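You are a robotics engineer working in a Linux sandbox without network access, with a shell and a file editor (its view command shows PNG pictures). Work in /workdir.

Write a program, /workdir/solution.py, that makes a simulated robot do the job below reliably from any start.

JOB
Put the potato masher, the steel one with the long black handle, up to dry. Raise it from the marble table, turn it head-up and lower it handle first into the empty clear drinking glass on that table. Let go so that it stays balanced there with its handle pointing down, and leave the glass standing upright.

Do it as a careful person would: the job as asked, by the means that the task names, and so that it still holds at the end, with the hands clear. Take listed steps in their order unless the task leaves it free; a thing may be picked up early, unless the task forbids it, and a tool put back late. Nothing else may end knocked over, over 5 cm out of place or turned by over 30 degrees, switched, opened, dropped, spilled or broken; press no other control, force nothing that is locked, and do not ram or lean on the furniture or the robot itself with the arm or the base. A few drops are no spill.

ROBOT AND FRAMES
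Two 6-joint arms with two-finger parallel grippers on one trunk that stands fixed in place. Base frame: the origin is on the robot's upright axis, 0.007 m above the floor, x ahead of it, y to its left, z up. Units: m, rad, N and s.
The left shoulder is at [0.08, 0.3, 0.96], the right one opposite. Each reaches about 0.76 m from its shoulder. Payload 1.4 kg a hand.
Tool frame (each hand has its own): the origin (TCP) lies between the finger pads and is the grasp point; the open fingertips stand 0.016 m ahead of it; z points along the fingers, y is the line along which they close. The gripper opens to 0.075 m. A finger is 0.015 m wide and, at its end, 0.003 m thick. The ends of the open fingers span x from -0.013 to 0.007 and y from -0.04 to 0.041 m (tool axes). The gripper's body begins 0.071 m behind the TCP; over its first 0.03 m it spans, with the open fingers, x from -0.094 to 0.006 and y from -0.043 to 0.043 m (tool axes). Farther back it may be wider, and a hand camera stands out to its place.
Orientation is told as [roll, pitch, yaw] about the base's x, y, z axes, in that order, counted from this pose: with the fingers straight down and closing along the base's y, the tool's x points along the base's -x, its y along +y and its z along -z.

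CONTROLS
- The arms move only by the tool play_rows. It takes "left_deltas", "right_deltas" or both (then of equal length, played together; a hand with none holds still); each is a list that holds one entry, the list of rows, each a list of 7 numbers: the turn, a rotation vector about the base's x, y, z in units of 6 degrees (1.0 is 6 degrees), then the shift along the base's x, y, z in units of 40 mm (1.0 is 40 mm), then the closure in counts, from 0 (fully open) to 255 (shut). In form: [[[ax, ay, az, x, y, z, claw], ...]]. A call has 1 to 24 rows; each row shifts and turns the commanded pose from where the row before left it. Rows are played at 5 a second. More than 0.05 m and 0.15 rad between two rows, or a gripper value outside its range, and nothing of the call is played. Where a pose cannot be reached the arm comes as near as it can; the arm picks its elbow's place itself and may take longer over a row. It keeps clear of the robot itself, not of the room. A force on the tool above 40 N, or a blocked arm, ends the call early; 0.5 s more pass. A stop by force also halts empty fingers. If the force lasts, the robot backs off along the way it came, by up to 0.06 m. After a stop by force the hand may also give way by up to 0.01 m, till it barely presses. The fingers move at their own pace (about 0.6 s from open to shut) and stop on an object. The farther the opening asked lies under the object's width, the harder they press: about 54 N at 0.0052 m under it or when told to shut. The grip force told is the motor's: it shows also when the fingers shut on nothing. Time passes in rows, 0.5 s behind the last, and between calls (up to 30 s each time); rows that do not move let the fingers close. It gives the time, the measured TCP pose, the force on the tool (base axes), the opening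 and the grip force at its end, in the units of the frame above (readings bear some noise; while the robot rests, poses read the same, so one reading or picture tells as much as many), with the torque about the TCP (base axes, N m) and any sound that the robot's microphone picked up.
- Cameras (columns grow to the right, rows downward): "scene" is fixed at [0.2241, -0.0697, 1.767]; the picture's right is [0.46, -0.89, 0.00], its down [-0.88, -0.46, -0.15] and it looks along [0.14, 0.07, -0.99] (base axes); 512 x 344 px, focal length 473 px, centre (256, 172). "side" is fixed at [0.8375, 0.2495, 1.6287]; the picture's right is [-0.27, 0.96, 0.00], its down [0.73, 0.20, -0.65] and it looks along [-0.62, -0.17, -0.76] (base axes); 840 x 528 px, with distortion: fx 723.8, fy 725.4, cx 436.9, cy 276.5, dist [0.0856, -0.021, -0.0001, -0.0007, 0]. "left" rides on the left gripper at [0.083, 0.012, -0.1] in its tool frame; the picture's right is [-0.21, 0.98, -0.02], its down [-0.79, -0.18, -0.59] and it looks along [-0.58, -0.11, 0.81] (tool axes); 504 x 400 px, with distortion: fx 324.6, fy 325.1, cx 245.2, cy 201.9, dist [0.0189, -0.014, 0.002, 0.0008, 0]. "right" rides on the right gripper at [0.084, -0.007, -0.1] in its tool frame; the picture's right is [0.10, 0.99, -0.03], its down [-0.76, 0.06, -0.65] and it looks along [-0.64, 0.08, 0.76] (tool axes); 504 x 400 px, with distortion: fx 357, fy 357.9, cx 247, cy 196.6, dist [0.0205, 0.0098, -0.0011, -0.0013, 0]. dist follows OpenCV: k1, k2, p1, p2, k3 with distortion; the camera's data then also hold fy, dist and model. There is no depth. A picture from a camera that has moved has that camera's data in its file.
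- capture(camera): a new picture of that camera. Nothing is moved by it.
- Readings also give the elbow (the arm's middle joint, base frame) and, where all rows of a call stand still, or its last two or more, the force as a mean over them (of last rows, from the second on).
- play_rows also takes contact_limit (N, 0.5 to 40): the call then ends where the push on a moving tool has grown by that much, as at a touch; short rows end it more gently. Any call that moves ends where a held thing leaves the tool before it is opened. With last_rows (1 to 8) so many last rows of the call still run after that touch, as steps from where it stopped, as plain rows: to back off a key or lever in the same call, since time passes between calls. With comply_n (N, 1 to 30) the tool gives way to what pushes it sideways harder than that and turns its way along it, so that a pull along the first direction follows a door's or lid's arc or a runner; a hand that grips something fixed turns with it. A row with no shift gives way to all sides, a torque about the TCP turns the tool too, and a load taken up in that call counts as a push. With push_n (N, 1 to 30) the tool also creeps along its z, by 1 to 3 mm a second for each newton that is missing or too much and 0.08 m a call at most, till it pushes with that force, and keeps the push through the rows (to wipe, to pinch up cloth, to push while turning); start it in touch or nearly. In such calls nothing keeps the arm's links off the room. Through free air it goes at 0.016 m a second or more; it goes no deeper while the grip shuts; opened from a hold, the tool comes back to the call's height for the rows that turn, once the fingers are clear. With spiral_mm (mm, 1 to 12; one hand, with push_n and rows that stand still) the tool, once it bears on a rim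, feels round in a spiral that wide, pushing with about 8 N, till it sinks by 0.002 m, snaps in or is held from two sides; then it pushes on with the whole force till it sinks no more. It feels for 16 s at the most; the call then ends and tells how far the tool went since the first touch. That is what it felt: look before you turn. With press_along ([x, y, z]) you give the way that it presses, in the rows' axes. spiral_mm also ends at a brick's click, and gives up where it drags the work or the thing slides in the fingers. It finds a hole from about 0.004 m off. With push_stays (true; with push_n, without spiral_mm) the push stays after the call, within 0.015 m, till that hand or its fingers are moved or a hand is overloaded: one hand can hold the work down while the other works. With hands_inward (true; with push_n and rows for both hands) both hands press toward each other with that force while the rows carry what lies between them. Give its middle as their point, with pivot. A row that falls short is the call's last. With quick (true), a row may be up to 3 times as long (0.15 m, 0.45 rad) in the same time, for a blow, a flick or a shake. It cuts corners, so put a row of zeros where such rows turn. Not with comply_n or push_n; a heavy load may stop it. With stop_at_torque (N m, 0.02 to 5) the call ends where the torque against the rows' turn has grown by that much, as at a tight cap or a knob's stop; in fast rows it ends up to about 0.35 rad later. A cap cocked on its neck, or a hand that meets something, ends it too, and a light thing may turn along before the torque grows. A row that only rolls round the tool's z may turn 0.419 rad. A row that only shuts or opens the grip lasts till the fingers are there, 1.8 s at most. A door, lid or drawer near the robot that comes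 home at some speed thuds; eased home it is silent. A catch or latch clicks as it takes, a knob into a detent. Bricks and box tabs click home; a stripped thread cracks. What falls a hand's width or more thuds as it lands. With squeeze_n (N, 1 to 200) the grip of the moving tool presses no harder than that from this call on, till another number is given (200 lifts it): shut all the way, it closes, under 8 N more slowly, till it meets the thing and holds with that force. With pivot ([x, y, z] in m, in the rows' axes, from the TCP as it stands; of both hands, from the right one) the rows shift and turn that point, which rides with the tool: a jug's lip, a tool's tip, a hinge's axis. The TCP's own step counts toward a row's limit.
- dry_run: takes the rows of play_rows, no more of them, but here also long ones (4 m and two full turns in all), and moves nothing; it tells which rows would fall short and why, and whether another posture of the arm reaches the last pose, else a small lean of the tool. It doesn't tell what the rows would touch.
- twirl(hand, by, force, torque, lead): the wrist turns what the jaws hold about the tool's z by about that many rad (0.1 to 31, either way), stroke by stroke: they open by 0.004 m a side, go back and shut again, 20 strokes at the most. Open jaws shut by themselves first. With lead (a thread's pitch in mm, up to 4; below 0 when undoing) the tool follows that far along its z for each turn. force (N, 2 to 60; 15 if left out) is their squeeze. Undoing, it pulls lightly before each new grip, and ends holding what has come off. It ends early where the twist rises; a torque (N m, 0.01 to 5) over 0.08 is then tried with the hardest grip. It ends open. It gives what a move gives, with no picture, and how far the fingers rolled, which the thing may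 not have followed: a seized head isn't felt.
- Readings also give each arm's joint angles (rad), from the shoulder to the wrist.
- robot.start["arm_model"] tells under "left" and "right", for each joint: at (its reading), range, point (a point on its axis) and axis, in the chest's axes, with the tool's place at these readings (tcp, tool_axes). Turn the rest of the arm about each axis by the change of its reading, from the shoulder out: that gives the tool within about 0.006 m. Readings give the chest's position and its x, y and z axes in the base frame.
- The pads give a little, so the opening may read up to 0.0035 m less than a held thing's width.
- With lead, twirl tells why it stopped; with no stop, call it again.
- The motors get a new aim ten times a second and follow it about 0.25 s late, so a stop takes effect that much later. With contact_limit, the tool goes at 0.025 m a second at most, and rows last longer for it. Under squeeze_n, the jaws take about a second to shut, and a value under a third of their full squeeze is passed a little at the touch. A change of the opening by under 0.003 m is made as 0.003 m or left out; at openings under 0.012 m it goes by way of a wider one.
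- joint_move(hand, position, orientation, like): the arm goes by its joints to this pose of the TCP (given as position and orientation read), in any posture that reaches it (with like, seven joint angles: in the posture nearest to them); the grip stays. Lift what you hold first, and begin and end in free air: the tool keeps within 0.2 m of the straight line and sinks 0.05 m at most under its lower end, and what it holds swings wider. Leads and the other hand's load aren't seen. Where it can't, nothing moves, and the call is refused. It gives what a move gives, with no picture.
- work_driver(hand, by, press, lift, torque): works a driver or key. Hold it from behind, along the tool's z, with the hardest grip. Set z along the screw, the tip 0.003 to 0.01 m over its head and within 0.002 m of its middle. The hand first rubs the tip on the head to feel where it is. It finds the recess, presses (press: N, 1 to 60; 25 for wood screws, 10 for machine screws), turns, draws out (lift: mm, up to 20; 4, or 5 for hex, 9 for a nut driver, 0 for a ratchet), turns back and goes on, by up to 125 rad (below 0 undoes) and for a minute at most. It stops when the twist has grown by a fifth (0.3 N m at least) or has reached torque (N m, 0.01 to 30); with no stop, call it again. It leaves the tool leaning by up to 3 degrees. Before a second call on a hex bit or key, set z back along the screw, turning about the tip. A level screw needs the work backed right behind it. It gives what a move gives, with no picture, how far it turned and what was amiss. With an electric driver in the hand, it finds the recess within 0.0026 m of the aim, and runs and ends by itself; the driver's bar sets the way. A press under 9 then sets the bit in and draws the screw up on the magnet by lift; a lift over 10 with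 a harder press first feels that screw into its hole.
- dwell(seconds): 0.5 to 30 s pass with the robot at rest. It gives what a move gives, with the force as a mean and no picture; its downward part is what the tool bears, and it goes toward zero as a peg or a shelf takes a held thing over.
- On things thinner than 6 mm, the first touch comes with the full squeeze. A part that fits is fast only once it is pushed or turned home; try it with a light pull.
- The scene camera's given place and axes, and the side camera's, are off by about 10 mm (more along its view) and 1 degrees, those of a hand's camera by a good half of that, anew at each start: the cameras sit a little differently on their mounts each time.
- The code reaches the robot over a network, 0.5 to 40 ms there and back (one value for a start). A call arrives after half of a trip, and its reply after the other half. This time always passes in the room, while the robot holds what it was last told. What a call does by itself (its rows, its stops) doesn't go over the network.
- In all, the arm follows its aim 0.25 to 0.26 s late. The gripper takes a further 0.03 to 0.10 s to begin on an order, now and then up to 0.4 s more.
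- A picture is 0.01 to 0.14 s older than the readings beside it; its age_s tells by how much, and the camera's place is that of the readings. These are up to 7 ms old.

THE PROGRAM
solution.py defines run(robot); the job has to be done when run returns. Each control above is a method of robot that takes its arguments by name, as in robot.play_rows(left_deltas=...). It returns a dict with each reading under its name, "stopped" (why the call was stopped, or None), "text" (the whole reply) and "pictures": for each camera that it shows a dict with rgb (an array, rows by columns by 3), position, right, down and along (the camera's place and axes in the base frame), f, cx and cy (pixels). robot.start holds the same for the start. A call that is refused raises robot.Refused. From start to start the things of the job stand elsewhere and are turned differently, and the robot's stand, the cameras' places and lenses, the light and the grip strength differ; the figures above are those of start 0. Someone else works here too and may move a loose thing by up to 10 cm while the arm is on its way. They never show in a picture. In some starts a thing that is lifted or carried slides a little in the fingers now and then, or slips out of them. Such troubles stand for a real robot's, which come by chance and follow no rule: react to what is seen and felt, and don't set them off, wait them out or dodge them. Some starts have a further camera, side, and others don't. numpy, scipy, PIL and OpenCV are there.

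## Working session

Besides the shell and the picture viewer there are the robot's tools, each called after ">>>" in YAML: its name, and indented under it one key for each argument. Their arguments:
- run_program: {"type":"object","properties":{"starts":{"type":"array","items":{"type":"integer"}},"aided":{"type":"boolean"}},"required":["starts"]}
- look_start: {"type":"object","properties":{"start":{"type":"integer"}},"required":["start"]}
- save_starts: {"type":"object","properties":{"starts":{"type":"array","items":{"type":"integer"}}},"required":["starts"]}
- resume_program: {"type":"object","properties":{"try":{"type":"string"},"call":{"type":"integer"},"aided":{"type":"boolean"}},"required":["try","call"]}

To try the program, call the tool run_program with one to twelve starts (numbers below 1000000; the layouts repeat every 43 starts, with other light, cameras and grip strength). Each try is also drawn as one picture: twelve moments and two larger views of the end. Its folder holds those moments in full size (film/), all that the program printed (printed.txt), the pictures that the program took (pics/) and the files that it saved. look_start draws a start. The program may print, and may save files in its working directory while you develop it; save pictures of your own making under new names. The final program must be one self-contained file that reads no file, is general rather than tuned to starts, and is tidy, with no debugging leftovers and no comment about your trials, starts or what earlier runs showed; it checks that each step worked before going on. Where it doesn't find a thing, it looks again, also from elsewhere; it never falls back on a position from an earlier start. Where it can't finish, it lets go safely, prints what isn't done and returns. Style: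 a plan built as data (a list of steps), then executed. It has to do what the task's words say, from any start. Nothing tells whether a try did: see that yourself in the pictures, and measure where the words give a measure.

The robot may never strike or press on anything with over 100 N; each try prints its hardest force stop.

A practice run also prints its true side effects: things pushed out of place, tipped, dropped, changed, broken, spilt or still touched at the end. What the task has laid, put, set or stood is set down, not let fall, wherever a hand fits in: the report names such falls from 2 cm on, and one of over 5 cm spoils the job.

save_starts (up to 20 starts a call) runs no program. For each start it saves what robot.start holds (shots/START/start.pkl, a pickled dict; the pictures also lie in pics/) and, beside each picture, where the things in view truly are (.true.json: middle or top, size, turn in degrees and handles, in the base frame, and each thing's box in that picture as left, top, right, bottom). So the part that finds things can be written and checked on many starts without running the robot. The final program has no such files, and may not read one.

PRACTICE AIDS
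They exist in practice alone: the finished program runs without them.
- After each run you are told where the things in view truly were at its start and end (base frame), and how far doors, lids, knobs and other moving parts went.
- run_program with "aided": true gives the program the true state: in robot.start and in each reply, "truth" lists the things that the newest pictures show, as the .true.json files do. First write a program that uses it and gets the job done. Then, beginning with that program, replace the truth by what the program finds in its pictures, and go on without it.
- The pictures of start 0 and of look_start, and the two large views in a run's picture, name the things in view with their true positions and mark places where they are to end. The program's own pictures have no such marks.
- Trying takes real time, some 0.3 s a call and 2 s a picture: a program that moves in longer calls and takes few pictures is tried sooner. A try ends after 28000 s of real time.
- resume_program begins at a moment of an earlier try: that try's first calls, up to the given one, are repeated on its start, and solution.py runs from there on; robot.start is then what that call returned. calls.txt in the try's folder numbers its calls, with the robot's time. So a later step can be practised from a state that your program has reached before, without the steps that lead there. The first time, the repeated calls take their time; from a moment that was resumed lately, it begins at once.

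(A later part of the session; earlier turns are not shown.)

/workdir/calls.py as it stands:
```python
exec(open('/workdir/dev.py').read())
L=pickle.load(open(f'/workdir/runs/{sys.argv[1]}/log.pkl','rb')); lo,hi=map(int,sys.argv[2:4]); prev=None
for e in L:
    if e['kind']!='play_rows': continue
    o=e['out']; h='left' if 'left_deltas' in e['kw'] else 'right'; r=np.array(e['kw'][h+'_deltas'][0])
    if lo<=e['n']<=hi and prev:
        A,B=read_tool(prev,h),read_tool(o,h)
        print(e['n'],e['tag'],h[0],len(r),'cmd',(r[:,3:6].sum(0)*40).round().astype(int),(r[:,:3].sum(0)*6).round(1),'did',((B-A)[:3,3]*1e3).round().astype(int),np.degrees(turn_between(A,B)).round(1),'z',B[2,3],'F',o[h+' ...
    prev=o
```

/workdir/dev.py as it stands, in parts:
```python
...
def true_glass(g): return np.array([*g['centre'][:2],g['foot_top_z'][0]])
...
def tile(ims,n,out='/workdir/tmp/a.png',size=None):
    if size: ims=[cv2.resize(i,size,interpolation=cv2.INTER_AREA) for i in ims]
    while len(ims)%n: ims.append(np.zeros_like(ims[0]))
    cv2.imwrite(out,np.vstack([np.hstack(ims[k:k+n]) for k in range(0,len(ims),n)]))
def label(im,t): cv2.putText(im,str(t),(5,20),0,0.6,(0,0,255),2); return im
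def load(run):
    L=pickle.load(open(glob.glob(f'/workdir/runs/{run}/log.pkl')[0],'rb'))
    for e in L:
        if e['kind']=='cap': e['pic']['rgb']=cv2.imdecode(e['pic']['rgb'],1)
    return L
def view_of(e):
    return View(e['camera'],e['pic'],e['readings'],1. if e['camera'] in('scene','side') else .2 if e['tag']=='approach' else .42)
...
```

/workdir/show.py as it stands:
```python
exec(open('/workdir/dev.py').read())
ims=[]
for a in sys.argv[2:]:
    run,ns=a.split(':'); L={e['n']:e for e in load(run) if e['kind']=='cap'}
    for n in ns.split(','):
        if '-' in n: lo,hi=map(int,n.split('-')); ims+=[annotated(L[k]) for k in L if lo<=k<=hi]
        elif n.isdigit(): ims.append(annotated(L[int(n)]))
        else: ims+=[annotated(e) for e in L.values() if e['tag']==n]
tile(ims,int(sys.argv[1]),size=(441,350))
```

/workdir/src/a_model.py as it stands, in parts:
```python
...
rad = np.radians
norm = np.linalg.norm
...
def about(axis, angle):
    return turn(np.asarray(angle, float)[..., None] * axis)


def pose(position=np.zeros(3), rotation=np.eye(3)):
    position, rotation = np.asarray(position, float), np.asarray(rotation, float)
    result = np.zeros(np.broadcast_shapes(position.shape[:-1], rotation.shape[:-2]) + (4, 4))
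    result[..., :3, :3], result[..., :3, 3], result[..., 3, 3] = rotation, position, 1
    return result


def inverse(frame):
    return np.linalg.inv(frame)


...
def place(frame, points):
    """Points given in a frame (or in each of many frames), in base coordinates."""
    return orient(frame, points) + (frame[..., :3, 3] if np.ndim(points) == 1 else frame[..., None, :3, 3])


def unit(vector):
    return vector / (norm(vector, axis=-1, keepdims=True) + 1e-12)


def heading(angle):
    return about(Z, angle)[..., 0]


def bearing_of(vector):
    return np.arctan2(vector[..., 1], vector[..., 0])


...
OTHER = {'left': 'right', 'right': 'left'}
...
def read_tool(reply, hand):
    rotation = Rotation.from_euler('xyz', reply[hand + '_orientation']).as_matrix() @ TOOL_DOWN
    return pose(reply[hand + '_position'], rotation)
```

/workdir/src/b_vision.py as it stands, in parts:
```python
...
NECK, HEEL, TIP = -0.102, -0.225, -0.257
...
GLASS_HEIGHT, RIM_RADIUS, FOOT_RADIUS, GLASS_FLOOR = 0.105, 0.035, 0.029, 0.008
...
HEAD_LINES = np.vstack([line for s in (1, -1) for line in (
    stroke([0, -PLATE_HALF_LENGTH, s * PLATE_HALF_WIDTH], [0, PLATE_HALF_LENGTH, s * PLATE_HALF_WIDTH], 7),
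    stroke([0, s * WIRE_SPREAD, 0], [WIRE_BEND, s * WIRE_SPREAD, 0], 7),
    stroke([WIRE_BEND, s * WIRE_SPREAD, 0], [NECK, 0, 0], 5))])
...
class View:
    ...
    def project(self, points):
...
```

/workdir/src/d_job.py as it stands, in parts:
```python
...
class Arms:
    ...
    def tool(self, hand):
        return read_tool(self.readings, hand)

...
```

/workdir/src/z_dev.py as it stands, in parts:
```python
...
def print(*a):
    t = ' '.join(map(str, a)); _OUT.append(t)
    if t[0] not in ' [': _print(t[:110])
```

```bash
cd /workdir && for s in 18 21; do echo == $s; cat runs/023_start$s/trace.txt | cut -c1-170; done
```

```text
== 18
[0 t=0] free_hands
[0 t=0] clear_view
[2 t=5] survey
   lying 0.81
   glass [([734, -93, 769], 0.74), ([618, -243, 743], 0.41)]
   glass [([726, -109, 757], 0.77), ([788, -87, 772], 0.58)]
[6 t=11] approach
   masher [498 178 781] yaw 132 left at [0 0] tilt 20 roll 0 skew 0 ease 1.00 ('to', array([494, 123, 781]), 120)
   fit 0.56 [0.34 0.82] moved [-12 -28 -13]
   head 0.84
   fit 0.26 [0.19 0.37] moved [3 8 7]
   head 0.39
Could not bring a hand over the masher: the masher is not where it was.
[14 t=24] free_hands
[14 t=24] clear_view
[17 t=31] survey
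   lying 0.79
   glass [([722, -120, 756], 0.76), ([605, -270, 730], 0.42)]
[18 t=31] approach
   masher [441 112 768] yaw 132 right at [0 0] tilt 29 roll 0 skew 0 ease 1.00 direct
   fit 0.70 [0.65 0.79] moved [ 4 31  9]
   head 0.79
   fit 0.62 [0.34 0.9 ] moved [-1  1 -1]
   head 0.90
[25 t=42] take
   touch 5
   width 0.0025 57.9
[38 t=55] check_hold
   fit 0.59 [0.2  0.59] moved [ 0  0 -6]
   head 0.95
[40 t=56] upend
[42 t=66] centre
   glass [([741, -138, 788], 0.68), ([741, -138, 788], 0.68)]
   fit 0.66 [0.81 0.35] moved [  2 -22  13]
   fit 0.78 [0.9  0.34] moved [ 8  1 -3]
   glass [([729, -136, 774], 0.71), ([729, -136, 774], 0.68)]
   fit 0.63 [0.87 0.41] moved [-25  -9  -1]
   fit 0.80 [0.89 0.45] moved [-2  3  0]
   agree [ 4 32  7] discord 1.1 parallax 47
   over tip [  8  32 164] [1. 2.] ERR [3 6 3] [1. 3.] tilt 0
   glass [([726, -150, 771], 0.71), ([726, -141, 774], 0.69)]
   fit 0.61 [0.88 0.39] moved [-8 -2  1]
   fit 0.79 [0.89 0.41] moved [0 1 0]
   glass [([740, -128, 804], 0.72), ([759, -141, 776], 0.69)]
   fit 0.69 [0.85 0.34] moved [-2 12 -8]
   fit 0.75 [0.85 0.36] moved [1 0 0]
   agree [ 19 -25  -6] discord 1.0 parallax 35
   over tip [ 24 -24 151] [-4.  0.] ERR [  6 -15  -6] [2. 1.] tilt 0
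   glass [([737, -125, 801], 0.72), ([736, -124, 801], 0.71)]
   fit 0.72 [0.92 0.33] moved [-12  -1   1]
   fit 0.82 [0.94 0.34] moved [-3  1  2]
   glass [([728, -123, 787], 0.68), ([728, -121, 789], 0.65)]
   fit 0.67 [0.88 0.48] moved [-19   6  11]
   fit 0.83 [0.93 0.47] moved [ 1 -2  0]
   agree [-13  20   9] discord 1.4 parallax 36
   over tip [-15  24 166] [-1.  1.] ERR [2 9 4] [0. 2.] tilt 0
   glass [([731, -139, 780], 0.67), ([732, -141, 780], 0.67)]
   fit 0.70 [0.95 0.35] moved [ -9   8 -25]
   fit 0.85 [0.93 0.58] moved [  3 -13  -4]
   glass [([738, -127, 795], 0.7), ([744, -130, 784], 0.68)]
   fit 0.68 [0.87 0.31] moved [ 2  8 14]
   fit 0.76 [0.88 0.29] moved [-4  4  5]
   agree [ 0 -4  6] discord 1.4 parallax 40
   over tip [  6  -6 162] [-0. -1.] ERR [-10   3  10] [4. 2.] tilt 0
[120 t=174] enter
   glass [([707, -116, 773], 0.68), ([711, -120, 773], 0.62)]
   fit 0.57 [0.66 0.38] moved [ 5 -3 -7]
   fit 0.61 [0.66 0.38] moved [0 0 0]
   in [3 1 2] tip [ 3  1 50] [ 0. -0.] ERR [-4  4 11] [2. 2.] tilt 0
[133 t=184] seat
   touch 18
   glass []
Could not set it on the floor of the glass: the glass is not where it was.
[146 t=196] centre
   glass [([746, -142, 785], 0.69), ([746, -142, 785], 0.68)]
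   fit 0.65 [0.79 0.35] moved [ 14 -17  55]
   fit 0.77 [0.9 0.3] moved [0 4 2]
   glass [([729, -142, 780], 0.69), ([730, -143, 779], 0.68)]
   fit 0.65 [0.85 0.46] moved [ -5 -10  12]
   fit 0.84 [0.94 0.5 ] moved [ 4 -9  0]
   agree [ -2  17 -14] discord 1.6 parallax 37
   over tip [ -3  13 137] [-1.  3.] ERR [-4 11 -3] [1. 5.] tilt 0
   glass [([724, -144, 783], 0.76), ([724, -144, 783], 0.74)]
   fit 0.71 [0.84 0.34] moved [-12  -3 -17]
   fit 0.77 [0.89 0.33] moved [ 3  0 -1]
   glass [([737, -140, 796], 0.73), ([738, -140, 796], 0.72)]
   fit 0.68 [0.81 0.34] moved [-4  8 15]
   fit 0.73 [0.84 0.34] moved [ 2  0 -1]
   agree [  4 -20  -7] discord 1.4 parallax 31
   over tip [  6 -20 144] [-2.  1.] ERR [ 13 -14 -11] [-4.  6.] tilt 0
   glass [([730, -136, 803], 0.74), ([732, -137, 802], 0.72)]
   fit 0.73 [0.95 0.34] moved [-22   3   7]
   fit 0.83 [0.95 0.35] moved [-5  3  2]
   glass [([725, -157, 789], 0.7), ([725, -158, 789], 0.69)]
   fit 0.66 [0.88 0.13] moved [-10   6 -19]
   fit 0.75 [0.9  0.16] moved [ 1  0 -1]
   agree [-17   1   6] discord 2.6 parallax 27
   over tip [-17  -5 158] [-1.  2.] ERR [17 -5 -6] [-7.  7.] tilt 0
   glass [([739, -140, 788], 0.77), ([740, -140, 788], 0.76)]
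   fit 0.72 [0.85 0.31] moved [-9  3 -8]
   fit 0.80 [0.95 0.28] moved [ 6  0 -8]
   glass [([724, -128, 784], 0.66), ([726, -132, 785], 0.64)]
   fit 0.60 [0.81 0.32] moved [-38  -7   3]
   fit 0.76 [0.87 0.4 ] moved [  3 -14  -6]
   agree [-19   4  11] discord 2.6 parallax 43
   over tip [-17   5 159] [-5. -1.] ERR [-5  0  6] [-5.  6.] tilt 0
Could not centre its handle over the glass: the handle does not come to rest over the glass.
[224 t=305] free_hands
   touch -4
[244 t=335] clear_view
[246 t=341] survey
   lying 0.85
   glass [([726, -98, 769], 0.7), ([608, -240, 741], 0.43)]
   glass [([730, -117, 757], 0.79), ([728, -118, 758], 0.78)]
[250 t=347] approach
   masher [527 -14 781] yaw 121 right at [0 0] tilt 29 roll 0 skew 0 ease 1.00 direct
   fit 0.60 [0.45 0.76] moved [-2 -6 -5]
   head 0.76
   fit 0.58 [0.34 0.85] moved [-3 -1  3]
   head 0.85
[257 t=355] take
   touch -2
   width 0.0025 58.3
[272 t=369] check_hold
   fit 0.55 [0.2  0.55] moved [ 1  1 -1]
   head 0.90
[274 t=370] upend
[276 t=380] centre
   glass [([735, -132, 802], 0.72), ([735, -133, 797], 0.69)]
   fit 0.54 [0.88 0.24] moved [-27   0 -25]
   fit 0.76 [0.89 0.25] moved [-1  2  1]
   glass [([735, -161, 769], 0.71), ([724, -136, 784], 0.71)]
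   fit 0.58 [0.78 0.51] moved [-24 -15  17]
   fit 0.73 [0.78 0.52] moved [ 0 -1  0]
   agree [11 18  0] discord 2.1 parallax 31
   over tip [ 14  21 152] [ 2. -1.] ERR [ 5 11  1] [ 3. -2.] tilt 0
   glass [([729, -156, 776], 0.7), ([726, -139, 786], 0.7)]
   fit 0.63 [0.88 0.35] moved [-14 -10  -4]
   fit 0.80 [0.91 0.37] moved [ 0 -5 -3]
   glass [([743, -138, 796], 0.7), ([753, -149, 778], 0.69)]
   fit 0.62 [0.75 0.33] moved [ -4 -11   2]
   fit 0.68 [0.77 0.34] moved [ 1 -1  1]
   agree [ -5 -12  -3] discord 0.9 parallax 30
   over tip [ -4 -15 152] [-0.  3.] ERR [ 3 -1 -3] [1. 0.] tilt 0
[316 t=436] enter
   glass [([696, -126, 769], 0.65), ([689, -122, 772], 0.58)]
   fit 0.58 [0.66 0.41] moved [ 0 -1 -3]
   fit 0.61 [0.66 0.41] moved [0 0 0]
   in [-1  0 -1] tip [-1  2 44] [ 0. -0.] ERR [ 0 -2 -5] [2. 2.] tilt 0
[329 t=446] seat
   touch -1
   glass []
Could not set it on the floor of the glass: the glass is not where it was.
   touch -2
Not done: set it on the floor of the glass; let go; draw the hand away; see that it stands in the upright glass; draw the arms clear.
== 21
[0 t=0] free_hands
[0 t=0] clear_view
[2 t=5] survey
   lying 0.90
   glass [([732, 98, 764], 0.87), ([735, 98, 763], 0.78)]
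   glass [([718, 90, 774], 0.85), ([715, 95, 776], 0.84)]
[6 t=13] approach
   masher [ 376 -283  781] yaw -130 right at [-122    0] tilt 10 roll 0 skew 0 ease 1.00 ('to', array([ 306, -166,  781]), -165)
   fit 0.49 [0.87 0.2 ] moved [ 29 -43  -6]
   head 0.20
   fit 0.63 [0.96 0.34] moved [-6 -3 -3]
   head 0.47
[14 t=29] take
   touch 11
   touch 9
   width 0.0173 56.5
[34 t=47] shift
   ! 35 stopped in row 7 (right hand): the held thing left the tool; the commanded pose is now the measured one
Could not lay it within easy reach: the masher slipped from the fingers.
[35 t=49] free_hands
[35 t=49] clear_view
[39 t=57] survey
   lying 0.88
   glass [([756, 52, 765], 0.87), ([759, 52, 764], 0.76)]
[40 t=57] approach
   masher [ 409 -368  783] yaw -137 right at [-122    0] tilt 10 roll 0 skew 0 ease 1.00 ('to', array([ 341, -236,  783]), -165)
   fit 0.65 [0.92 0.47] moved [-28  47  13]
   head 0.75
   fit 0.68 [0.96 0.41] moved [-7  3 -1]
   head 0.62
[48 t=69] take
   touch -12
   touch -13
   width 0.0173 56.7
[73 t=91] shift
   ! 74 stopped in row 7 (right hand): the held thing left the tool; the commanded pose is now the measured one
Could not lay it within easy reach: the masher slipped from the fingers.
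[74 t=93] free_hands
[74 t=93] clear_view
[78 t=100] survey
   lying 0.88
   glass [([721, 102, 767], 0.87), ([715, 102, 771], 0.78)]
[79 t=100] approach
   masher [ 364 -300  783] yaw -145 right at [-122    0] tilt 10 roll 0 skew 0 ease 1.00 ('to', array([ 306, -166,  783]), -165)
   fit 0.67 [0.97 0.39] moved [ 1  1 11]
   head 0.59
   fit 0.67 [0.96 0.39] moved [-1  0  0]
   head 0.59
[86 t=111] take
   touch -11
   touch -12
   width 0.0173 55.9
[109 t=131] shift
   touch 0
[126 t=147] free_hands
[126 t=147] clear_view
[128 t=152] survey
   lying 0.88
   glass [([721, 102, 766], 0.87), ([714, 102, 772], 0.79)]
[129 t=152] approach
   masher [ 313 -186  783] yaw -161 left at [0 0] tilt 29 roll 0 skew 0 ease 1.00 direct
   fit 0.65 [0.46 0.86] moved [-13 -15  11]
   head 0.86
   fit 0.49 [0.2  0.78] moved [0 1 1]
   head 0.89
[136 t=165] take
   touch -1
   width 0.0024 56.3
[150 t=178] check_hold
   fit 0.50 [0.2  0.51] moved [-6  1 -2]
   head 0.82
[152 t=179] upend
[154 t=191] centre
   glass [([714, 122, 793], 0.72), ([716, 118, 792], 0.71)]
   fit 0.75 [0.92 0.39] moved [ -1 -15  -1]
   fit 0.83 [0.94 0.4 ] moved [-2 -4  1]
   glass [([716, 91, 782], 0.79), ([717, 92, 781], 0.77)]
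   fit 0.74 [0.81 0.44] moved [  1 -29 -13]
   fit 0.79 [0.9  0.45] moved [-5  1  8]
   agree [ -9 -22   8] discord 1.1 parallax 28
   over tip [ -5 -22 160] [-0.  0.] ERR [-2 -2  6] [0. 1.] tilt 0
   glass [([718, 100, 774], 0.8), ([717, 99, 774], 0.78)]
   fit 0.76 [0.92 0.45] moved [ -4 -30  -4]
   fit 0.83 [0.94 0.41] moved [ 0 -2  1]
   glass [([720, 121, 776], 0.81), ([720, 121, 775], 0.79)]
   fit 0.66 [0.86 0.44] moved [ 9  5 14]
   fit 0.79 [0.88 0.43] moved [-1 -7  2]
   agree [-4 -3  4] discord 0.9 parallax 50
   over tip [ -8  -7 160] [2. 0.] ERR [-9 -8 10] [-0.  1.] tilt 0
[195 t=249] enter
   glass [([729, 115, 777], 0.72), ([730, 120, 774], 0.67)]
   fit 0.87 [0.95 0.72] moved [ 6 -1 -5]
   fit 0.91 [0.96 0.72] moved [-1 -1  0]
   in [ 5 -5 -6] tip [ 4 -4 45] [ 0. -0.] ERR [-4 -8  4] [ 0. -0.] tilt 0
[209 t=259] seat
   touch 5
   glass [([734, 132, 772], 0.76), ([733, 130, 773], 0.71)]
   fit 0.84 [0.98 0.53] moved [-2 -1 -3]
   fit 0.89 [0.98 0.53] moved [ 0 -1  0]
   in [ 0 -2 -2] tip [ 9 13 11] [ -6. -18.] ERR [-2  0  3] [ 1. -1.] tilt 0
[224 t=273] release
[236 t=293] clear_view
[238 t=301] verify
   glass [([710, 99, 774], 0.79), ([712, 99, 774], 0.68)]
   fit 0.81 [0.92 0.6 ] moved [ 2 -5  2]
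   standing scene 0.81 lean 22
[239 t=301] clear_view
Done: the masher stands handle down in the glass.
```

```bash
cd /workdir && python show.py 4 023_start18:42-146 && python calls.py 023_start18 40 146
```

```text
41 upend r 18 cmd [ 139 -116  266] [ 36.5 -24.  -43.6] did [ 142 -110  258] [ 33.1 -19.7 -47.5] z 1.0679 F [3.2, 2.0, -2.4] w 0.0025 
42 upend r 18 cmd [ 147 -120   91] [ 58.8 -10.6 -28.8] did [ 147 -118  103] [ 58.5 -12.8 -29.3] z 1.1707 F [-13.6, -4.9, -4.6] w 0.0025 
43 centre r 3 cmd [-4 -8 -3] [ 1.9 -3.3  2.2] did [  3  -7 -18] [ 1.5 -2.1  1.6] z 1.1527 F [10.1, 3.8, -0.9] w 0.0025 
44 centre r 2 cmd [-6 -1 15] [ 0.3 -1.2  0.5] did [-4 -1 16] [ 0.5 -1.8  0.6] z 1.1688 F [0.3, 0.9, -2.0] w 0.0025 
45 centre l 17 cmd [ 285 -444   44] [-55.1 -25.2 -28.6] did [ 282 -442   39] [-58.6 -24.3 -18. ] z 1.0713 F [-2.9, 1.4, 0.1] w 0.075 
48 centre r 5 cmd [-14 -38  10] [0. 0. 0.] did [-14 -38  11] [ 0.1  0.2 -0.1] z 1.1799 F [8.4, 2.9, 1.3] w 0.0025 
51 centre r 5 cmd [ 14  38 -11] [-0.1 -0.2  0.1] did [ 8 33  2] [ 0.6 -1.6  0.3] z 1.1824 F [-8.3, -3.7, -5.8] w 0.0025 
52 centre r 2 cmd [  5   5 -13] [-0.7  1.5 -0.2] did [  4   5 -11] [-0.6  1.2  0.2] z 1.1715 F [-5.7, -3.4, -2.5] w 0.0025 
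53 centre l 13 cmd [ 35  58 -25] [ 52.  -43.8 -49. ] did [ 36  56 -22] [ 51.6 -44.2 -48.3] z 1.0494 F [-3.9, -0.3, -2.3] w 0.075 
54 centre l 13 cmd [70 38 33] [ 46.  -45.8 -52.5] did [70 38 34] [ 46.7 -46.2 -52.1] z 1.0832 F [-11.7, 1.0, -5.8] w 0.075 
57 centre r 5 cmd [-38 -14  10] [0. 0. 0.] did [-31 -10  -4] [-0.5  1.4 -0.1] z 1.168 F [7.5, 3.2, 1.4] w 0.0025 
60 centre r 4 cmd [31 10  4] [ 0.5 -1.4  0.1] did [26  8 15] [ 0.8 -2.4 -0. ] z 1.1825 F [-10.9, -3.0, -5.4] w 0.0025 
61 centre r 2 cmd [  6   2 -11] [-0.3  1.   0.1] did [ 5  1 -8] [-0.3  0.6  0. ] z 1.1746 F [-7.0, -2.3, -2.2] w 0.0025 
62 centre r 18 cmd [-13 -44 -14] [  1.7  -1.8 -33.4] did [-12 -45 -16] [  0.3  -1.6 -33.4] z 1.1582 F [-9.2, -5.0, -3.5] w 0.0025 
63 centre r 1 cmd [-1  1  3] [ 1.3 -0.7  0. ] did [0 2 6] [ 0.9 -1.1 -0.1] z 1.164 F [-1.7, -1.1, -1.0] w 0.0025 
64 centre l 2 cmd [-16 -40 -10] [-0.5  0.  -0.6] did [-13 -40 -22] [ 0.   1.6 -0.8] z 1.0615 F [8.2, -1.6, 2.5] w 0.075 
67 centre r 5 cmd [-38 -13  10] [0. 0. 0.] did [-32 -11  -3] [-0.4  1.2 -0. ] z 1.1612 F [10.7, 3.8, 0.1] w 0.0025 
70 centre r 4 cmd [32 11  3] [ 0.4 -1.3  0. ] did [26 10 14] [ 1.1 -2.5 -0.1] z 1.1756 F [-10.4, -4.3, -4.5] w 0.0025 
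71 centre r 2 cmd [  6   1 -12] [-0.6  1.3  0.1] did [  6   3 -10] [-0.5  1.2  0.3] z 1.1658 F [-3.2, -1.0, -1.5] w 0.0025 
72 centre l 14 cmd [-37 -14 -13] [-45.9  59.6  52.8] did [-39 -13  -1] [-44.9  57.4  54.3] z 1.0604 F [-7.9, 0.9, -4.0] w 0.075 
73 centre l 13 cmd [ 11 -25  53] [-38.2  60.5  46.4] did [ 10 -26  52] [-37.8  60.5  46.9] z 1.1126 F [-12.2, 0.6, -6.0] w 0.075 
76 centre r 5 cmd [-25 -31  10] [0. 0. 0.] did [-21 -28  -5] [-0.8  1.5 -0.2] z 1.161 F [9.4, 4.4, 0.7] w 0.0025 
79 centre r 4 cmd [20 28  5] [ 0.8 -1.5  0.2] did [16 22 17] [ 1.2 -2.5  0.2] z 1.1778 F [-6.4, -3.7, -1.1] w 0.0025 
80 centre r 2 cmd [  4   6 -12] [-0.4  1.   0. ] did [ 4  5 -9] [-0.1  0.7  0.2] z 1.1686 F [-3.6, -3.6, -0.7] w 0.0025 
81 centre r 10 cmd [-8 24 -1] [-0.2  3.5 16.9] did [ -4  31 -14] [-0.2  4.5 16.7] z 1.1542 F [12.8, 6.0, 1.3] w 0.0025 
82 centre r 2 cmd [-5 -7 13] [ 0.1 -1.   0.2] did [-4 -7 12] [ 0.3 -0.7  0.3] z 1.1663 F [7.5, 3.0, 0.5] w 0.0025 
83 centre l 1 cmd [-7 24 -7] [-1.4 -0.3  1. ] did [ -4  24 -20] [-1.1  1.4  1.5] z 1.0924 F [12.8, -0.6, 4.9] w 0.075 
86 centre r 5 cmd [-26 -30  10] [0. 0. 0.] did [-26 -32  10] [-0.3  0.6 -0.1] z 1.1765 F [9.5, 3.3, 1.3] w 0.0025 
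89 centre r 5 cmd [ 26  31 -10] [ 0.3 -0.6  0.1] did [21 26  2] [ 0.8 -2.   0.4] z 1.1786 F [-7.6, -4.5, -3.9] w 0.0025 
90 centre r 2 cmd [  5   5 -12] [-0.6  1.4 -0.3] did [  5   5 -13] [-0.4  1.3 -0.4] z 1.1659 F [-7.2, -3.3, -4.0] w 0.0025 
91 centre l 14 cmd [  5  43 -42] [ 36.3 -66.4 -53.4] did [  1  42 -27] [ 34.9 -67.1 -54.6] z 1.0651 F [8.8, 0.4, 4.6] w 0.075 
92 centre l 14 cmd [58 16 28] [ 37.8 -64.1 -54.6] did [61 18 17] [ 37.3 -63.4 -54.6] z 1.0822 F [-1.6, 1.0, -3.0] w 0.075 
95 centre r 5 cmd [-39  -7  10] [0. 0. 0.] did [-33  -4  -1] [-0.3  1.1  0.1] z 1.1647 F [9.0, 3.6, 0.4] w 0.0025 
98 centre r 4 cmd [33  4  1] [ 0.4 -1.1 -0.2] did [26  5 10] [ 0.7 -2.3 -0.3] z 1.1752 F [-3.5, -0.3, -2.9] w 0.0025 
99 centre r 10 cmd [ 18 -31 -16] [  1.2   0.4 -17.3] did [ 19 -34 -10] [  0.8   0.1 -17.3] z 1.1649 F [-7.3, -3.8, -1.2] w 0.0025 
100 centre r 1 cmd [-2  4 -6] [0.4 0.2 0. ] did [-1  2 -3] [ 0.3 -0.1  0. ] z 1.162 F [4.1, 1.5, 1.3] w 0.0025 
101 centre l 1 cmd [ 13 -29 -11] [-1.2 -1.   0.3] did [  9 -29   2] [-1.1 -2.4 -0.2] z 1.0845 F [-13.3, 2.2, -5.6] w 0.075 
104 centre r 5 cmd [-39  -7  10] [0. 0. 0.] did [-35  -4  -8] [-0.6  1.7  0.1] z 1.1543 F [8.4, 3.4, -0.3] w 0.0025 
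107 centre r 4 cmd [35  4  8] [ 0.7 -1.6 -0. ] did [28  6 20] [ 1.2 -2.9 -0.2] z 1.1742 F [-12.5, -4.3, -4.9] w 0.0025 
108 centre r 2 cmd [  7  -1 -12] [-0.5  1.2  0.1] did [  7  -3 -11] [-0.4  1.  -0.2] z 1.1629 F [-6.9, -2.1, -3.0] w 0.0025 
109 centre l 14 cmd [-56 -17 -28] [-39.   64.6  53.7] did [-54 -18 -36] [-38.1  64.7  54. ] z 1.0486 F [-10.7, 0.7, -4.8] w 0.075 
110 centre l 14 cmd [ -6 -43  43] [-37.2  66.6  51.9] did [ -4 -42  38] [-36.8  66.7  53. ] z 1.0868 F [6.3, -0.9, 2.1] w 0.075 
113 centre r 5 cmd [-26 -30  10] [0. 0. 0.] did [-19 -28  -3] [-0.6  1.8 -0.1] z 1.1601 F [7.2, 3.5, 0.4] w 0.0025 
116 centre r 4 cmd [19 28  3] [ 0.6 -1.8  0.1] did [15 24 15] [ 1.2 -2.9  0.5] z 1.1747 F [-5.6, -2.6, -1.7] w 0.0025 
117 centre r 2 cmd [  4   4 -12] [-0.6  1.1 -0.4] did [  5   3 -11] [-0.3  0.7 -0.4] z 1.164 F [-9.1, -4.5, -3.9] w 0.0025 
118 centre r 2 cmd [ -4  11 -11] [-1.2  0.4  0.3] did [-4 12 -4] [-1.  -0.   0.1] z 1.1602 F [-0.8, -0.8, 1.7] w 0.0025 
119 centre r 1 cmd [ 1 -1 -8] [-0.1  0.5  0.2] did [  1   0 -17] [-0.6  1.2  0.2] z 1.1434 F [-7.1, -3.4, -2.7] w 0.0025 
120 centre r 1 cmd [ 0 -1  9] [ 0.5 -0.8  0. ] did [ 1 -2  5] [ 0.3 -0.4 -0.1] z 1.1486 F [-12.3, -4.5, -5.1] w 0.0025 
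121 enter r 1 cmd [  0   0 -10] [ 0. -0.  0.] did [ 0  0 -1] [ 0.3 -0.8 -0. ] z 1.1472 F [6.1, 3.1, 1.9] w 0.0025 
122 enter r 1 cmd [  0   0 -10] [-0.1  0.3  0. ] did [  0   1 -11] [-0.2  0.4  0.1] z 1.1362 F [2.4, 2.0, 0.7] w 0.0025 
123 enter r 1 cmd [  0   0 -10] [ 0.   0.1 -0. ] did [-1 -1 -9] [ 0.1 -0.1 -0.1] z 1.1275 F [3.6, 2.1, 2.2] w 0.0025 
124 enter r 1 cmd [  0   0 -10] [-0.   0.1  0. ] did [ 0  0 -6] [ 0.1 -0.3  0.1] z 1.1215 F [1.2, 0.0, 1.7] w 0.0025 
125 enter r 1 cmd [  0   0 -10] [-0.1  0.2  0. ] did [  1   1 -12] [-0.3  0.7  0.3] z 1.1091 F [-0.1, 1.1, 0.4] w 0.0025 
126 enter r 1 cmd [  0   0 -10] [ 0.1 -0.1 -0.1] did [ 0  1 -8] [ 0.4 -0.3  0.1] z 1.1007 F [-0.8, 0.5, -0.9] w 0.0025 
127 enter r 1 cmd [  0  -1 -10] [-0.1  0.1 -0.2] did [  0  -1 -11] [-0.1  0.1 -0.4] z 1.0899 F [-0.1, 0.5, 0.6] w 0.0025 
128 enter r 1 cmd [  0   0 -10] [-0.  0.  0.] did [ 0  0 -9] [-0.  -0.   0.1] z 1.0809 F [-1.2, 0.6, 1.8] w 0.0025 
129 enter r 1 cmd [  0   0 -10] [-0. -0. -0.] did [  0   1 -11] [0. 0. 0.] z 1.0703 F [-4.5, -1.6, 1.7] w 0.0025 
130 enter r 1 cmd [  0   0 -10] [-0. -0. -0.] did [  0   0 -10] [0. 0. 0.] z 1.0605 F [0.4, -0.6, 1.3] w 0.0025 
131 enter r 1 cmd [  0   0 -10] [-0. -0. -0.] did [  0   0 -10] [0. 0. 0.] z 1.051 F [1.1, 0.4, 1.0] w 0.0025 
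134 seat r 3 cmd [ 0 13 -6] [-3.8  0.1  0. ] did [  0  11 -12] [-4.1  0.6  0.1] z 1.0387 F [-8.7, -5.2, -0.1] w 0.0025 
135 seat r 2 cmd [ 0 16  1] [-3.6 -0.3 -0.2] did [ 0 16 -1] [-3.6 -0.  -0.3] z 1.0377 F [-7.9, -4.2, -0.9] w 0.0025 
136 seat r 2 cmd [ 0 14 -4] [-3.8 -0.2  0.1] did [ 0 15 -2] [-3.5 -0.7  0.6] z 1.0357 F [-2.0, -1.9, -0.2] w 0.0025 
137 seat r 3 cmd [ 0 12 -8] [-4.   0.6 -0.5] did [ 1 13 -6] [-3.7  0.4 -0.5] z 1.0294 F [-11.5, -7.5, 0.1] w 0.0025 
138 seat r 3 cmd [-1 12 -8] [-4.1  0.4 -0.1] did [-1 10 -7] [-4.   0.3 -0. ] z 1.0221 F [-9.9, -6.9, 1.2] w 0.0025 
139 seat r 1 cmd [ 0  0 -5] [-0.  0. -0.] did [ 0  0 -5] [-0.1  0.1 -0.1] z 1.017 F [-6.6, -4.2, 1.8] w 0.0025 
140 seat r 1 cmd [ 0  0 -5] [ 0. -0.  0.] did [ 0  0 -4] [0. 0. 0.] z 1.0126 F [-7.0, -4.4, 0.4] w 0.0025 
141 seat r 1 cmd [ 0  0 -5] [ 0. -0.  0.] did [-1  0  0] [ 0.3 -0.6  0.1] z 1.0131 F [1.0, 0.3, -0.7] w 0.0025 
142 seat r 1 cmd [ 0  0 -5] [-0.1  0.2  0. ] did [ 1 -1 -1] [ 0.2 -0.6 -0.1] z 1.0124 F [-7.6, -4.3, 2.9] w 0.0025 
143 seat r 1 cmd [ 0  0 -5] [-0.2  0.5  0. ] did [0 0 0] [ 0.1 -0.1  0. ] z 1.0123 F [-4.2, -2.8, 2.5] w 0.0025 
144 seat r 1 cmd [ 0  0 10] [0. 0. 0.] did [0 0 1] [0. 0. 0.] z 1.0131 F [-3.3, -1.9, -0.5] w 0.0025 
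```

View /workdir/tmp/a.png

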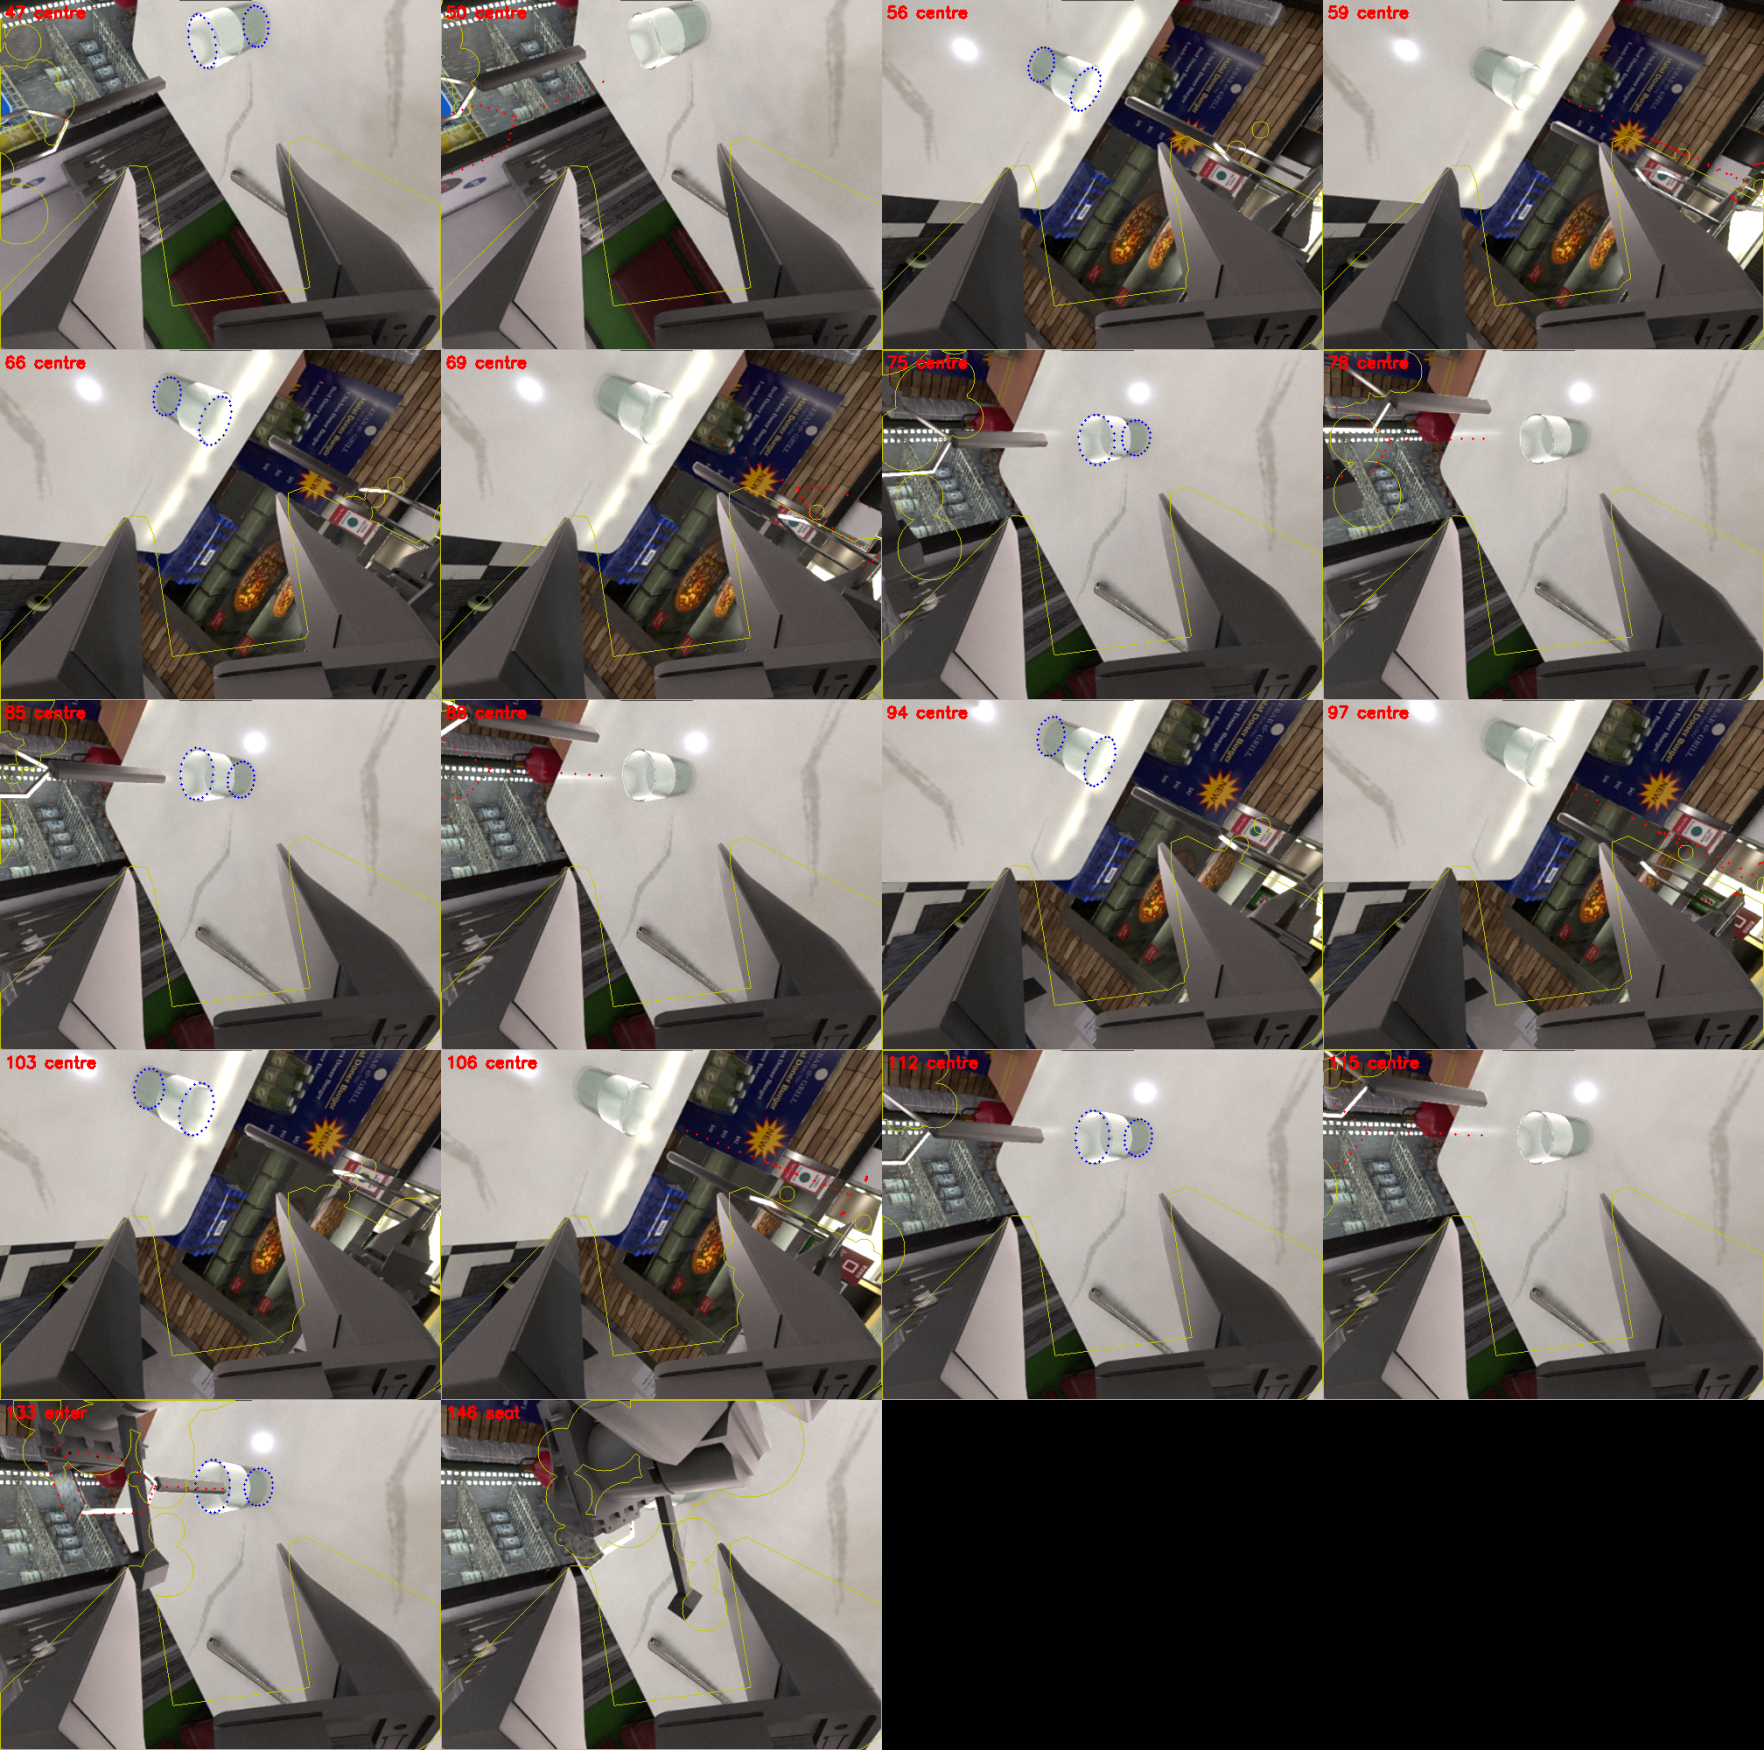

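```bash
cd /workdir && cat > tmp/s5.py <<'EOF'
exec(open('/workdir/dev.py').read())
def _tm(m):
    M = pose(m['centre'], about(Z, rad(m['yaw'])) @ about(Y, -rad(m['tilt'])))
    a = unit(np.array(m['centre']) - m['handles'][0])
    if abs(a[2]) > 0.3: M[:3, 0] = a
    return M @ pose(.128 * X)
allE=[]
for run in sys.argv[1:]:
    L=[e for e in pickle.load(open(f'/workdir/runs/{run}/log.pkl','rb')) if e['kind']=='cap']
    print('==',run)
    for a,b in zip(L,L[1:]):
        if a['tag']=='centre' and a.get('glass') and b.get('masher') and b['tag']=='centre':
            T=a['truth']
            if 'potato masher' not in T or 'juice glass' not in T: continue
            g=a['glass'][0][0][0][0]; F=a['glass'][0][2]; eye=F[:3,3]
            R=pose(eye,g[:3,:3].T)@pose(-eye); foot=place(R,g[:3,3])
            M=b['masher'][-1][0]; Mt=_tm(T['potato masher']); gt=true_glass(T['juice glass'])
            rel=place(Mt,HEEL*X)-gt
            s=unit(foot+GLASS_HEIGHT*Z-eye); ac=unit(np.cross(s,Z)); up=np.cross(ac,s)
            h=eye+unit(place(M,HEEL*X)-eye)*norm(foot+rel-eye)
            err=h-foot-rel
            holder=OTHER[a['camera']]; tool=read_tool(a['readings'],holder)
            loc=place(inverse(tool),place(Mt,TIP*X)); ax=Mt[:3,0]@tool[:3,:3]
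            print(a['n'],'bearing %.0f slope %.0f dist %.0f'%(np.degrees(bearing_of(s)),np.degrees(np.arcsin(-s[2])),1e3*norm(foot+GLASS_HEIGHT*Z-eye)),'err across %.1f up %.1f'%(err@ac*1e3,err@up*1e3),'axis err %.1f'%np.degrees((M[:3,0]-Mt[:3,0])@ac),'| tip in tool',(loc*1e3).round(),'axis',np.degrees(ax).round(), 'true rel',((place(Mt,TIP*X)-gt)*1e3).round())
            allE.append([err@ac*1e3,err@up*1e3])
print(np.mean(allE,0),np.std(allE,0))
EOF
python tmp/s5.py 023_start18 023_start17 023_start21 023_start0 023_start22 023_start28
```

```text
== 023_start18
47 bearing -28 slope 32 dist 460 err across -7.2 up 1.0 axis err -3.9 | tip in tool [  12. -263.  -12.] axis [ 0. 57.  1.] true rel [  4.  27. 154.]
56 bearing -77 slope 35 dist 478 err across -3.0 up 1.0 axis err -4.3 | tip in tool [   9. -261.   -8.] axis [ 0. 57. -1.] true rel [  8.  24. 158.]
66 bearing -73 slope 35 dist 446 err across -5.0 up 6.2 axis err 1.0 | tip in tool [   9. -261.   -8.] axis [ 1. 57.  0.] true rel [ 16. -16. 151.]
75 bearing -37 slope 49 dist 438 err across 5.4 up 1.8 axis err -2.5 | tip in tool [  12. -261.   -7.] axis [-0. 57. -1.] true rel [ 18. -12. 154.]
85 bearing -44 slope 43 dist 440 err across -5.2 up -0.4 axis err -4.1 | tip in tool [  13. -263.  -11.] axis [-0. 57.  0.] true rel [-15.  17. 152.]
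94 bearing -81 slope 34 dist 453 err across -2.3 up -2.6 axis err -0.5 | tip in tool [  10. -261.   -9.] axis [-0. 57.  0.] true rel [-14.  14. 153.]
103 bearing -81 slope 40 dist 440 err across 6.3 up 1.1 axis err -2.7 | tip in tool [   8. -261.   -7.] axis [ 1. 57. -0.] true rel [ 11. -13. 150.]
112 bearing -38 slope 43 dist 423 err across 0.7 up -1.5 axis err -2.7 | tip in tool [  12. -261.  -12.] axis [-0. 57.  1.] true rel [ 10.  -7. 151.]
156 bearing -42 slope 33 dist 461 err across -7.8 up -10.6 axis err -5.2 | tip in tool [   9. -261.   -8.] axis [ 2. 57. -1.] true rel [  1.   2. 138.]
165 bearing -80 slope 31 dist 450 err across 2.1 up -6.0 axis err -0.4 | tip in tool [   9. -261.   -8.] axis [ 0. 57.  0.] true rel [  2.   3. 138.]
175 bearing -60 slope 46 dist 426 err across -2.0 up -4.5 axis err 0.3 | tip in tool [  12. -262.  -11.] axis [ 0. 57.  0.] true rel [ -5.  -5. 152.]
184 bearing -27 slope 45 dist 439 err across 1.6 up -1.0 axis err -5.7 | tip in tool [   9. -261.   -9.] axis [ 0. 57.  0.] true rel [ -4.  -9. 152.]
194 bearing -30 slope 44 dist 428 err across -5.9 up -5.9 axis err -1.0 | tip in tool [  15. -261.  -14.] axis [-1. 57.  2.] true rel [-35.   5. 162.]
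202 bearing -1 slope 46 dist 449 err across -2.7 up 3.1 axis err -8.3 | tip in tool [  12. -261.  -12.] axis [-1. 57.  0.] true rel [-31.   1. 163.]
210 bearing -28 slope 44 dist 427 err across -2.7 up -1.5 axis err -2.4 | tip in tool [  13. -262.  -16.] axis [-1. 57.  3.] true rel [-18.   5. 150.]
219 bearing -74 slope 34 dist 411 err across 4.3 up -6.8 axis err 1.5 | tip in tool [  10. -261.  -13.] axis [-0. 57.  1.] true rel [-14.   3. 151.]
281 bearing -47 slope 48 dist 438 err across -8.8 up 3.0 axis err -0.7 | tip in tool [   4. -263.   -8.] axis [ 1. 57.  1.] true rel [  6.  15. 150.]
290 bearing -77 slope 30 dist 486 err across -9.8 up -1.8 axis err -3.5 | tip in tool [   1. -262.   -5.] axis [ 1. 57.  1.] true rel [  7.  11. 151.]
301 bearing -71 slope 36 dist 469 err across -2.4 up 0.0 axis err 0.1 | tip in tool [  -0. -261.   -5.] axis [ 1. 57.  1.] true rel [ -5. -15. 152.]
310 bearing -40 slope 44 dist 460 err across -0.3 up -0.5 axis err -3.9 | tip in tool [   2. -261.   -7.] axis [ 1. 57.  1.] true rel [ -6. -11. 154.]
== 023_start17
36 bearing 61 slope 43 dist 447 err across -2.3 up -0.7 axis err -3.4 | tip in tool [-21. 271.  -4.] axis [  3. -57.   2.] true rel [ 16.  18. 138.]
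45 bearing 11 slope 36 dist 431 err across -0.5 up 4.9 axis err -0.7 | tip in tool [-25. 270.  -1.] axis [  4. -57.   1.] true rel [ 22.  21. 140.]
55 bearing 35 slope 49 dist 479 err across -1.9 up 15.4 axis err 5.7 | tip in tool [-25. 270.  -3.] axis [  4. -57.   2.] true rel [  5.   2. 150.]
64 bearing 81 slope 40 dist 428 err across 4.7 up 9.0 axis err 0.5 | tip in tool [-25. 269.  -2.] axis [  4. -57.   1.] true rel [ 10.   3. 154.]
== 023_start21
160 bearing 59 slope 43 dist 463 err across 0.4 up 3.8 axis err -1.4 | tip in tool [  6. 267.  -8.] axis [  0. -57.   1.] true rel [-10. -21. 148.]
169 bearing 28 slope 46 dist 453 err across 1.7 up -0.3 axis err 0.1 | tip in tool [  4. 266.  -3.] axis [  0. -57.  -0.] true rel [ -4. -18. 150.]
178 bearing 26 slope 46 dist 449 err across 1.0 up 3.4 axis err -0.2 | tip in tool [  7. 265.  -8.] axis [  0. -57.   1.] true rel [ -4.  -4. 146.]
187 bearing 78 slope 33 dist 456 err across -4.1 up 5.5 axis err 1.3 | tip in tool [  7. 265.  -7.] axis [ -1. -57.   2.] true rel [ -3.  -3. 148.]
== 023_start0
35 bearing 58 slope 62 dist 473 err across -2.9 up -2.2 axis err 0.6 | tip in tool [ -3. 260.  -6.] axis [  3. -57.   0.] true rel [  2.   1. 149.]
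46 bearing 30 slope 70 dist 478 err across 11.7 up 10.7 axis err 2.5 | tip in tool [ -4. 259.  -6.] axis [  3. -57.   0.] true rel [  2.   1. 152.]
54 bearing 45 slope 43 dist 390 err across 9.0 up 2.5 axis err -0.0 | tip in tool [ -6. 259.  -6.] axis [  3. -57.   0.] true rel [  4.   2. 154.]
== 023_start22
81 bearing -29 slope 43 dist 479 err across 0.7 up -2.5 axis err 0.5 | tip in tool [ 12. 269.  -7.] axis [ -1. -57.   2.] true rel [  3.  -8. 146.]
89 bearing -68 slope 45 dist 484 err across -0.1 up 2.0 axis err -1.7 | tip in tool [ 14. 268.  -7.] axis [ -1. -57.   2.] true rel [  4. -11. 146.]
== 023_start28
38 bearing 48 slope 43 dist 454 err across -2.0 up -1.8 axis err 0.8 | tip in tool [  -3. -266.   -1.] axis [ 0. 57.  0.] true rel [ -1.   1. 147.]
46 bearing 79 slope 36 dist 384 err across -1.7 up -2.2 axis err 3.4 | tip in tool [  -3. -265.   -1.] axis [ 0. 57.  1.] true rel [  1.   2. 148.]
[-0.884  0.62 ] [4.67  4.961]
```

```bash
cd /workdir && cat > tmp/s6.py <<'EOF'
exec(open('/workdir/dev.py').read())
ims=[]
for arg in sys.argv[1:]:
    run,ns=arg.split(':')
    L=[e for e in load(run) if e['kind']=='cap']
    for n in map(int,ns.split(',')):
        i=[e['n'] for e in L].index(n); a,b=L[i],L[i+1]
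        if a.get('masher'): b=a
        v=view_of(a); g=a['glass'][0][0][0][0]; v.frame=a['glass'][0][2]
        print(n,a['truth'].get('potato masher'), 'tilt',np.degrees(Rotation.from_matrix(g[:3,:3]).as_rotvec()).round(1)) if len(ims)==0 else print(n,np.degrees(Rotation.from_matrix(g[:3,:3]).as_rotvec()).round(1))
        c=v.project(place(g,0.13*Z)); K=3; S=110
        A=np.array([[K,0,K*(S-c[0])],[0,K,K*(S-c[1])]],float)
        im=cv2.warpAffine(a['pic']['rgb'][...,::-1],A,(2*S*K,2*S*K),flags=cv2.INTER_CUBIC)
        o=heading(np.linspace(0,6.28,24))
        for u in v.project(place(g,np.vstack([o*FOOT_RADIUS,o*RIM_RADIUS+Z*GLASS_HEIGHT,np.linspace(0,.25,26)[:,None]*Z]))): cv2.circle(im,tuple(int(round(x)) for x in A@[*u,1]),1,(255,0,0),-1)
        m=b['masher'][-1]; v.frame=m[4]
        for u in v.project(place(m[0],np.vstack([HEAD_LINES[:,:3],np.linspace(HEEL,NECK,8)[:,None]*X]))): cv2.circle(im,tuple(int(round(x)) for x in A@[*u,1]),2,(0,0,255),-1)
        ims.append(label(im,n))
tile(ims,3,size=(560,560))
EOF
python tmp/s6.py 023_start18:47,103,281,290 023_start0:46,54
```

```text
47 {'name': 'potato masher', 'centre': [0.723, -0.076, 1.035], 'size': [0.259, 0.08, 0.04], 'yaw': -5.0, 'tilt': 90, 'foot_top_z': [0.905, 1.165], 'handles': [[0.723, -0.076, 1.002]]} tilt [ 1.2 -3.3  0. ]
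103 [-5.7 -4.4  0. ]
281 [-3.2 -9.5  0. ]
290 [ 1.2 -7.3  0. ]
46 [-2.9 -4.2  0. ]
54 [-4.2  2.  -0. ]
```

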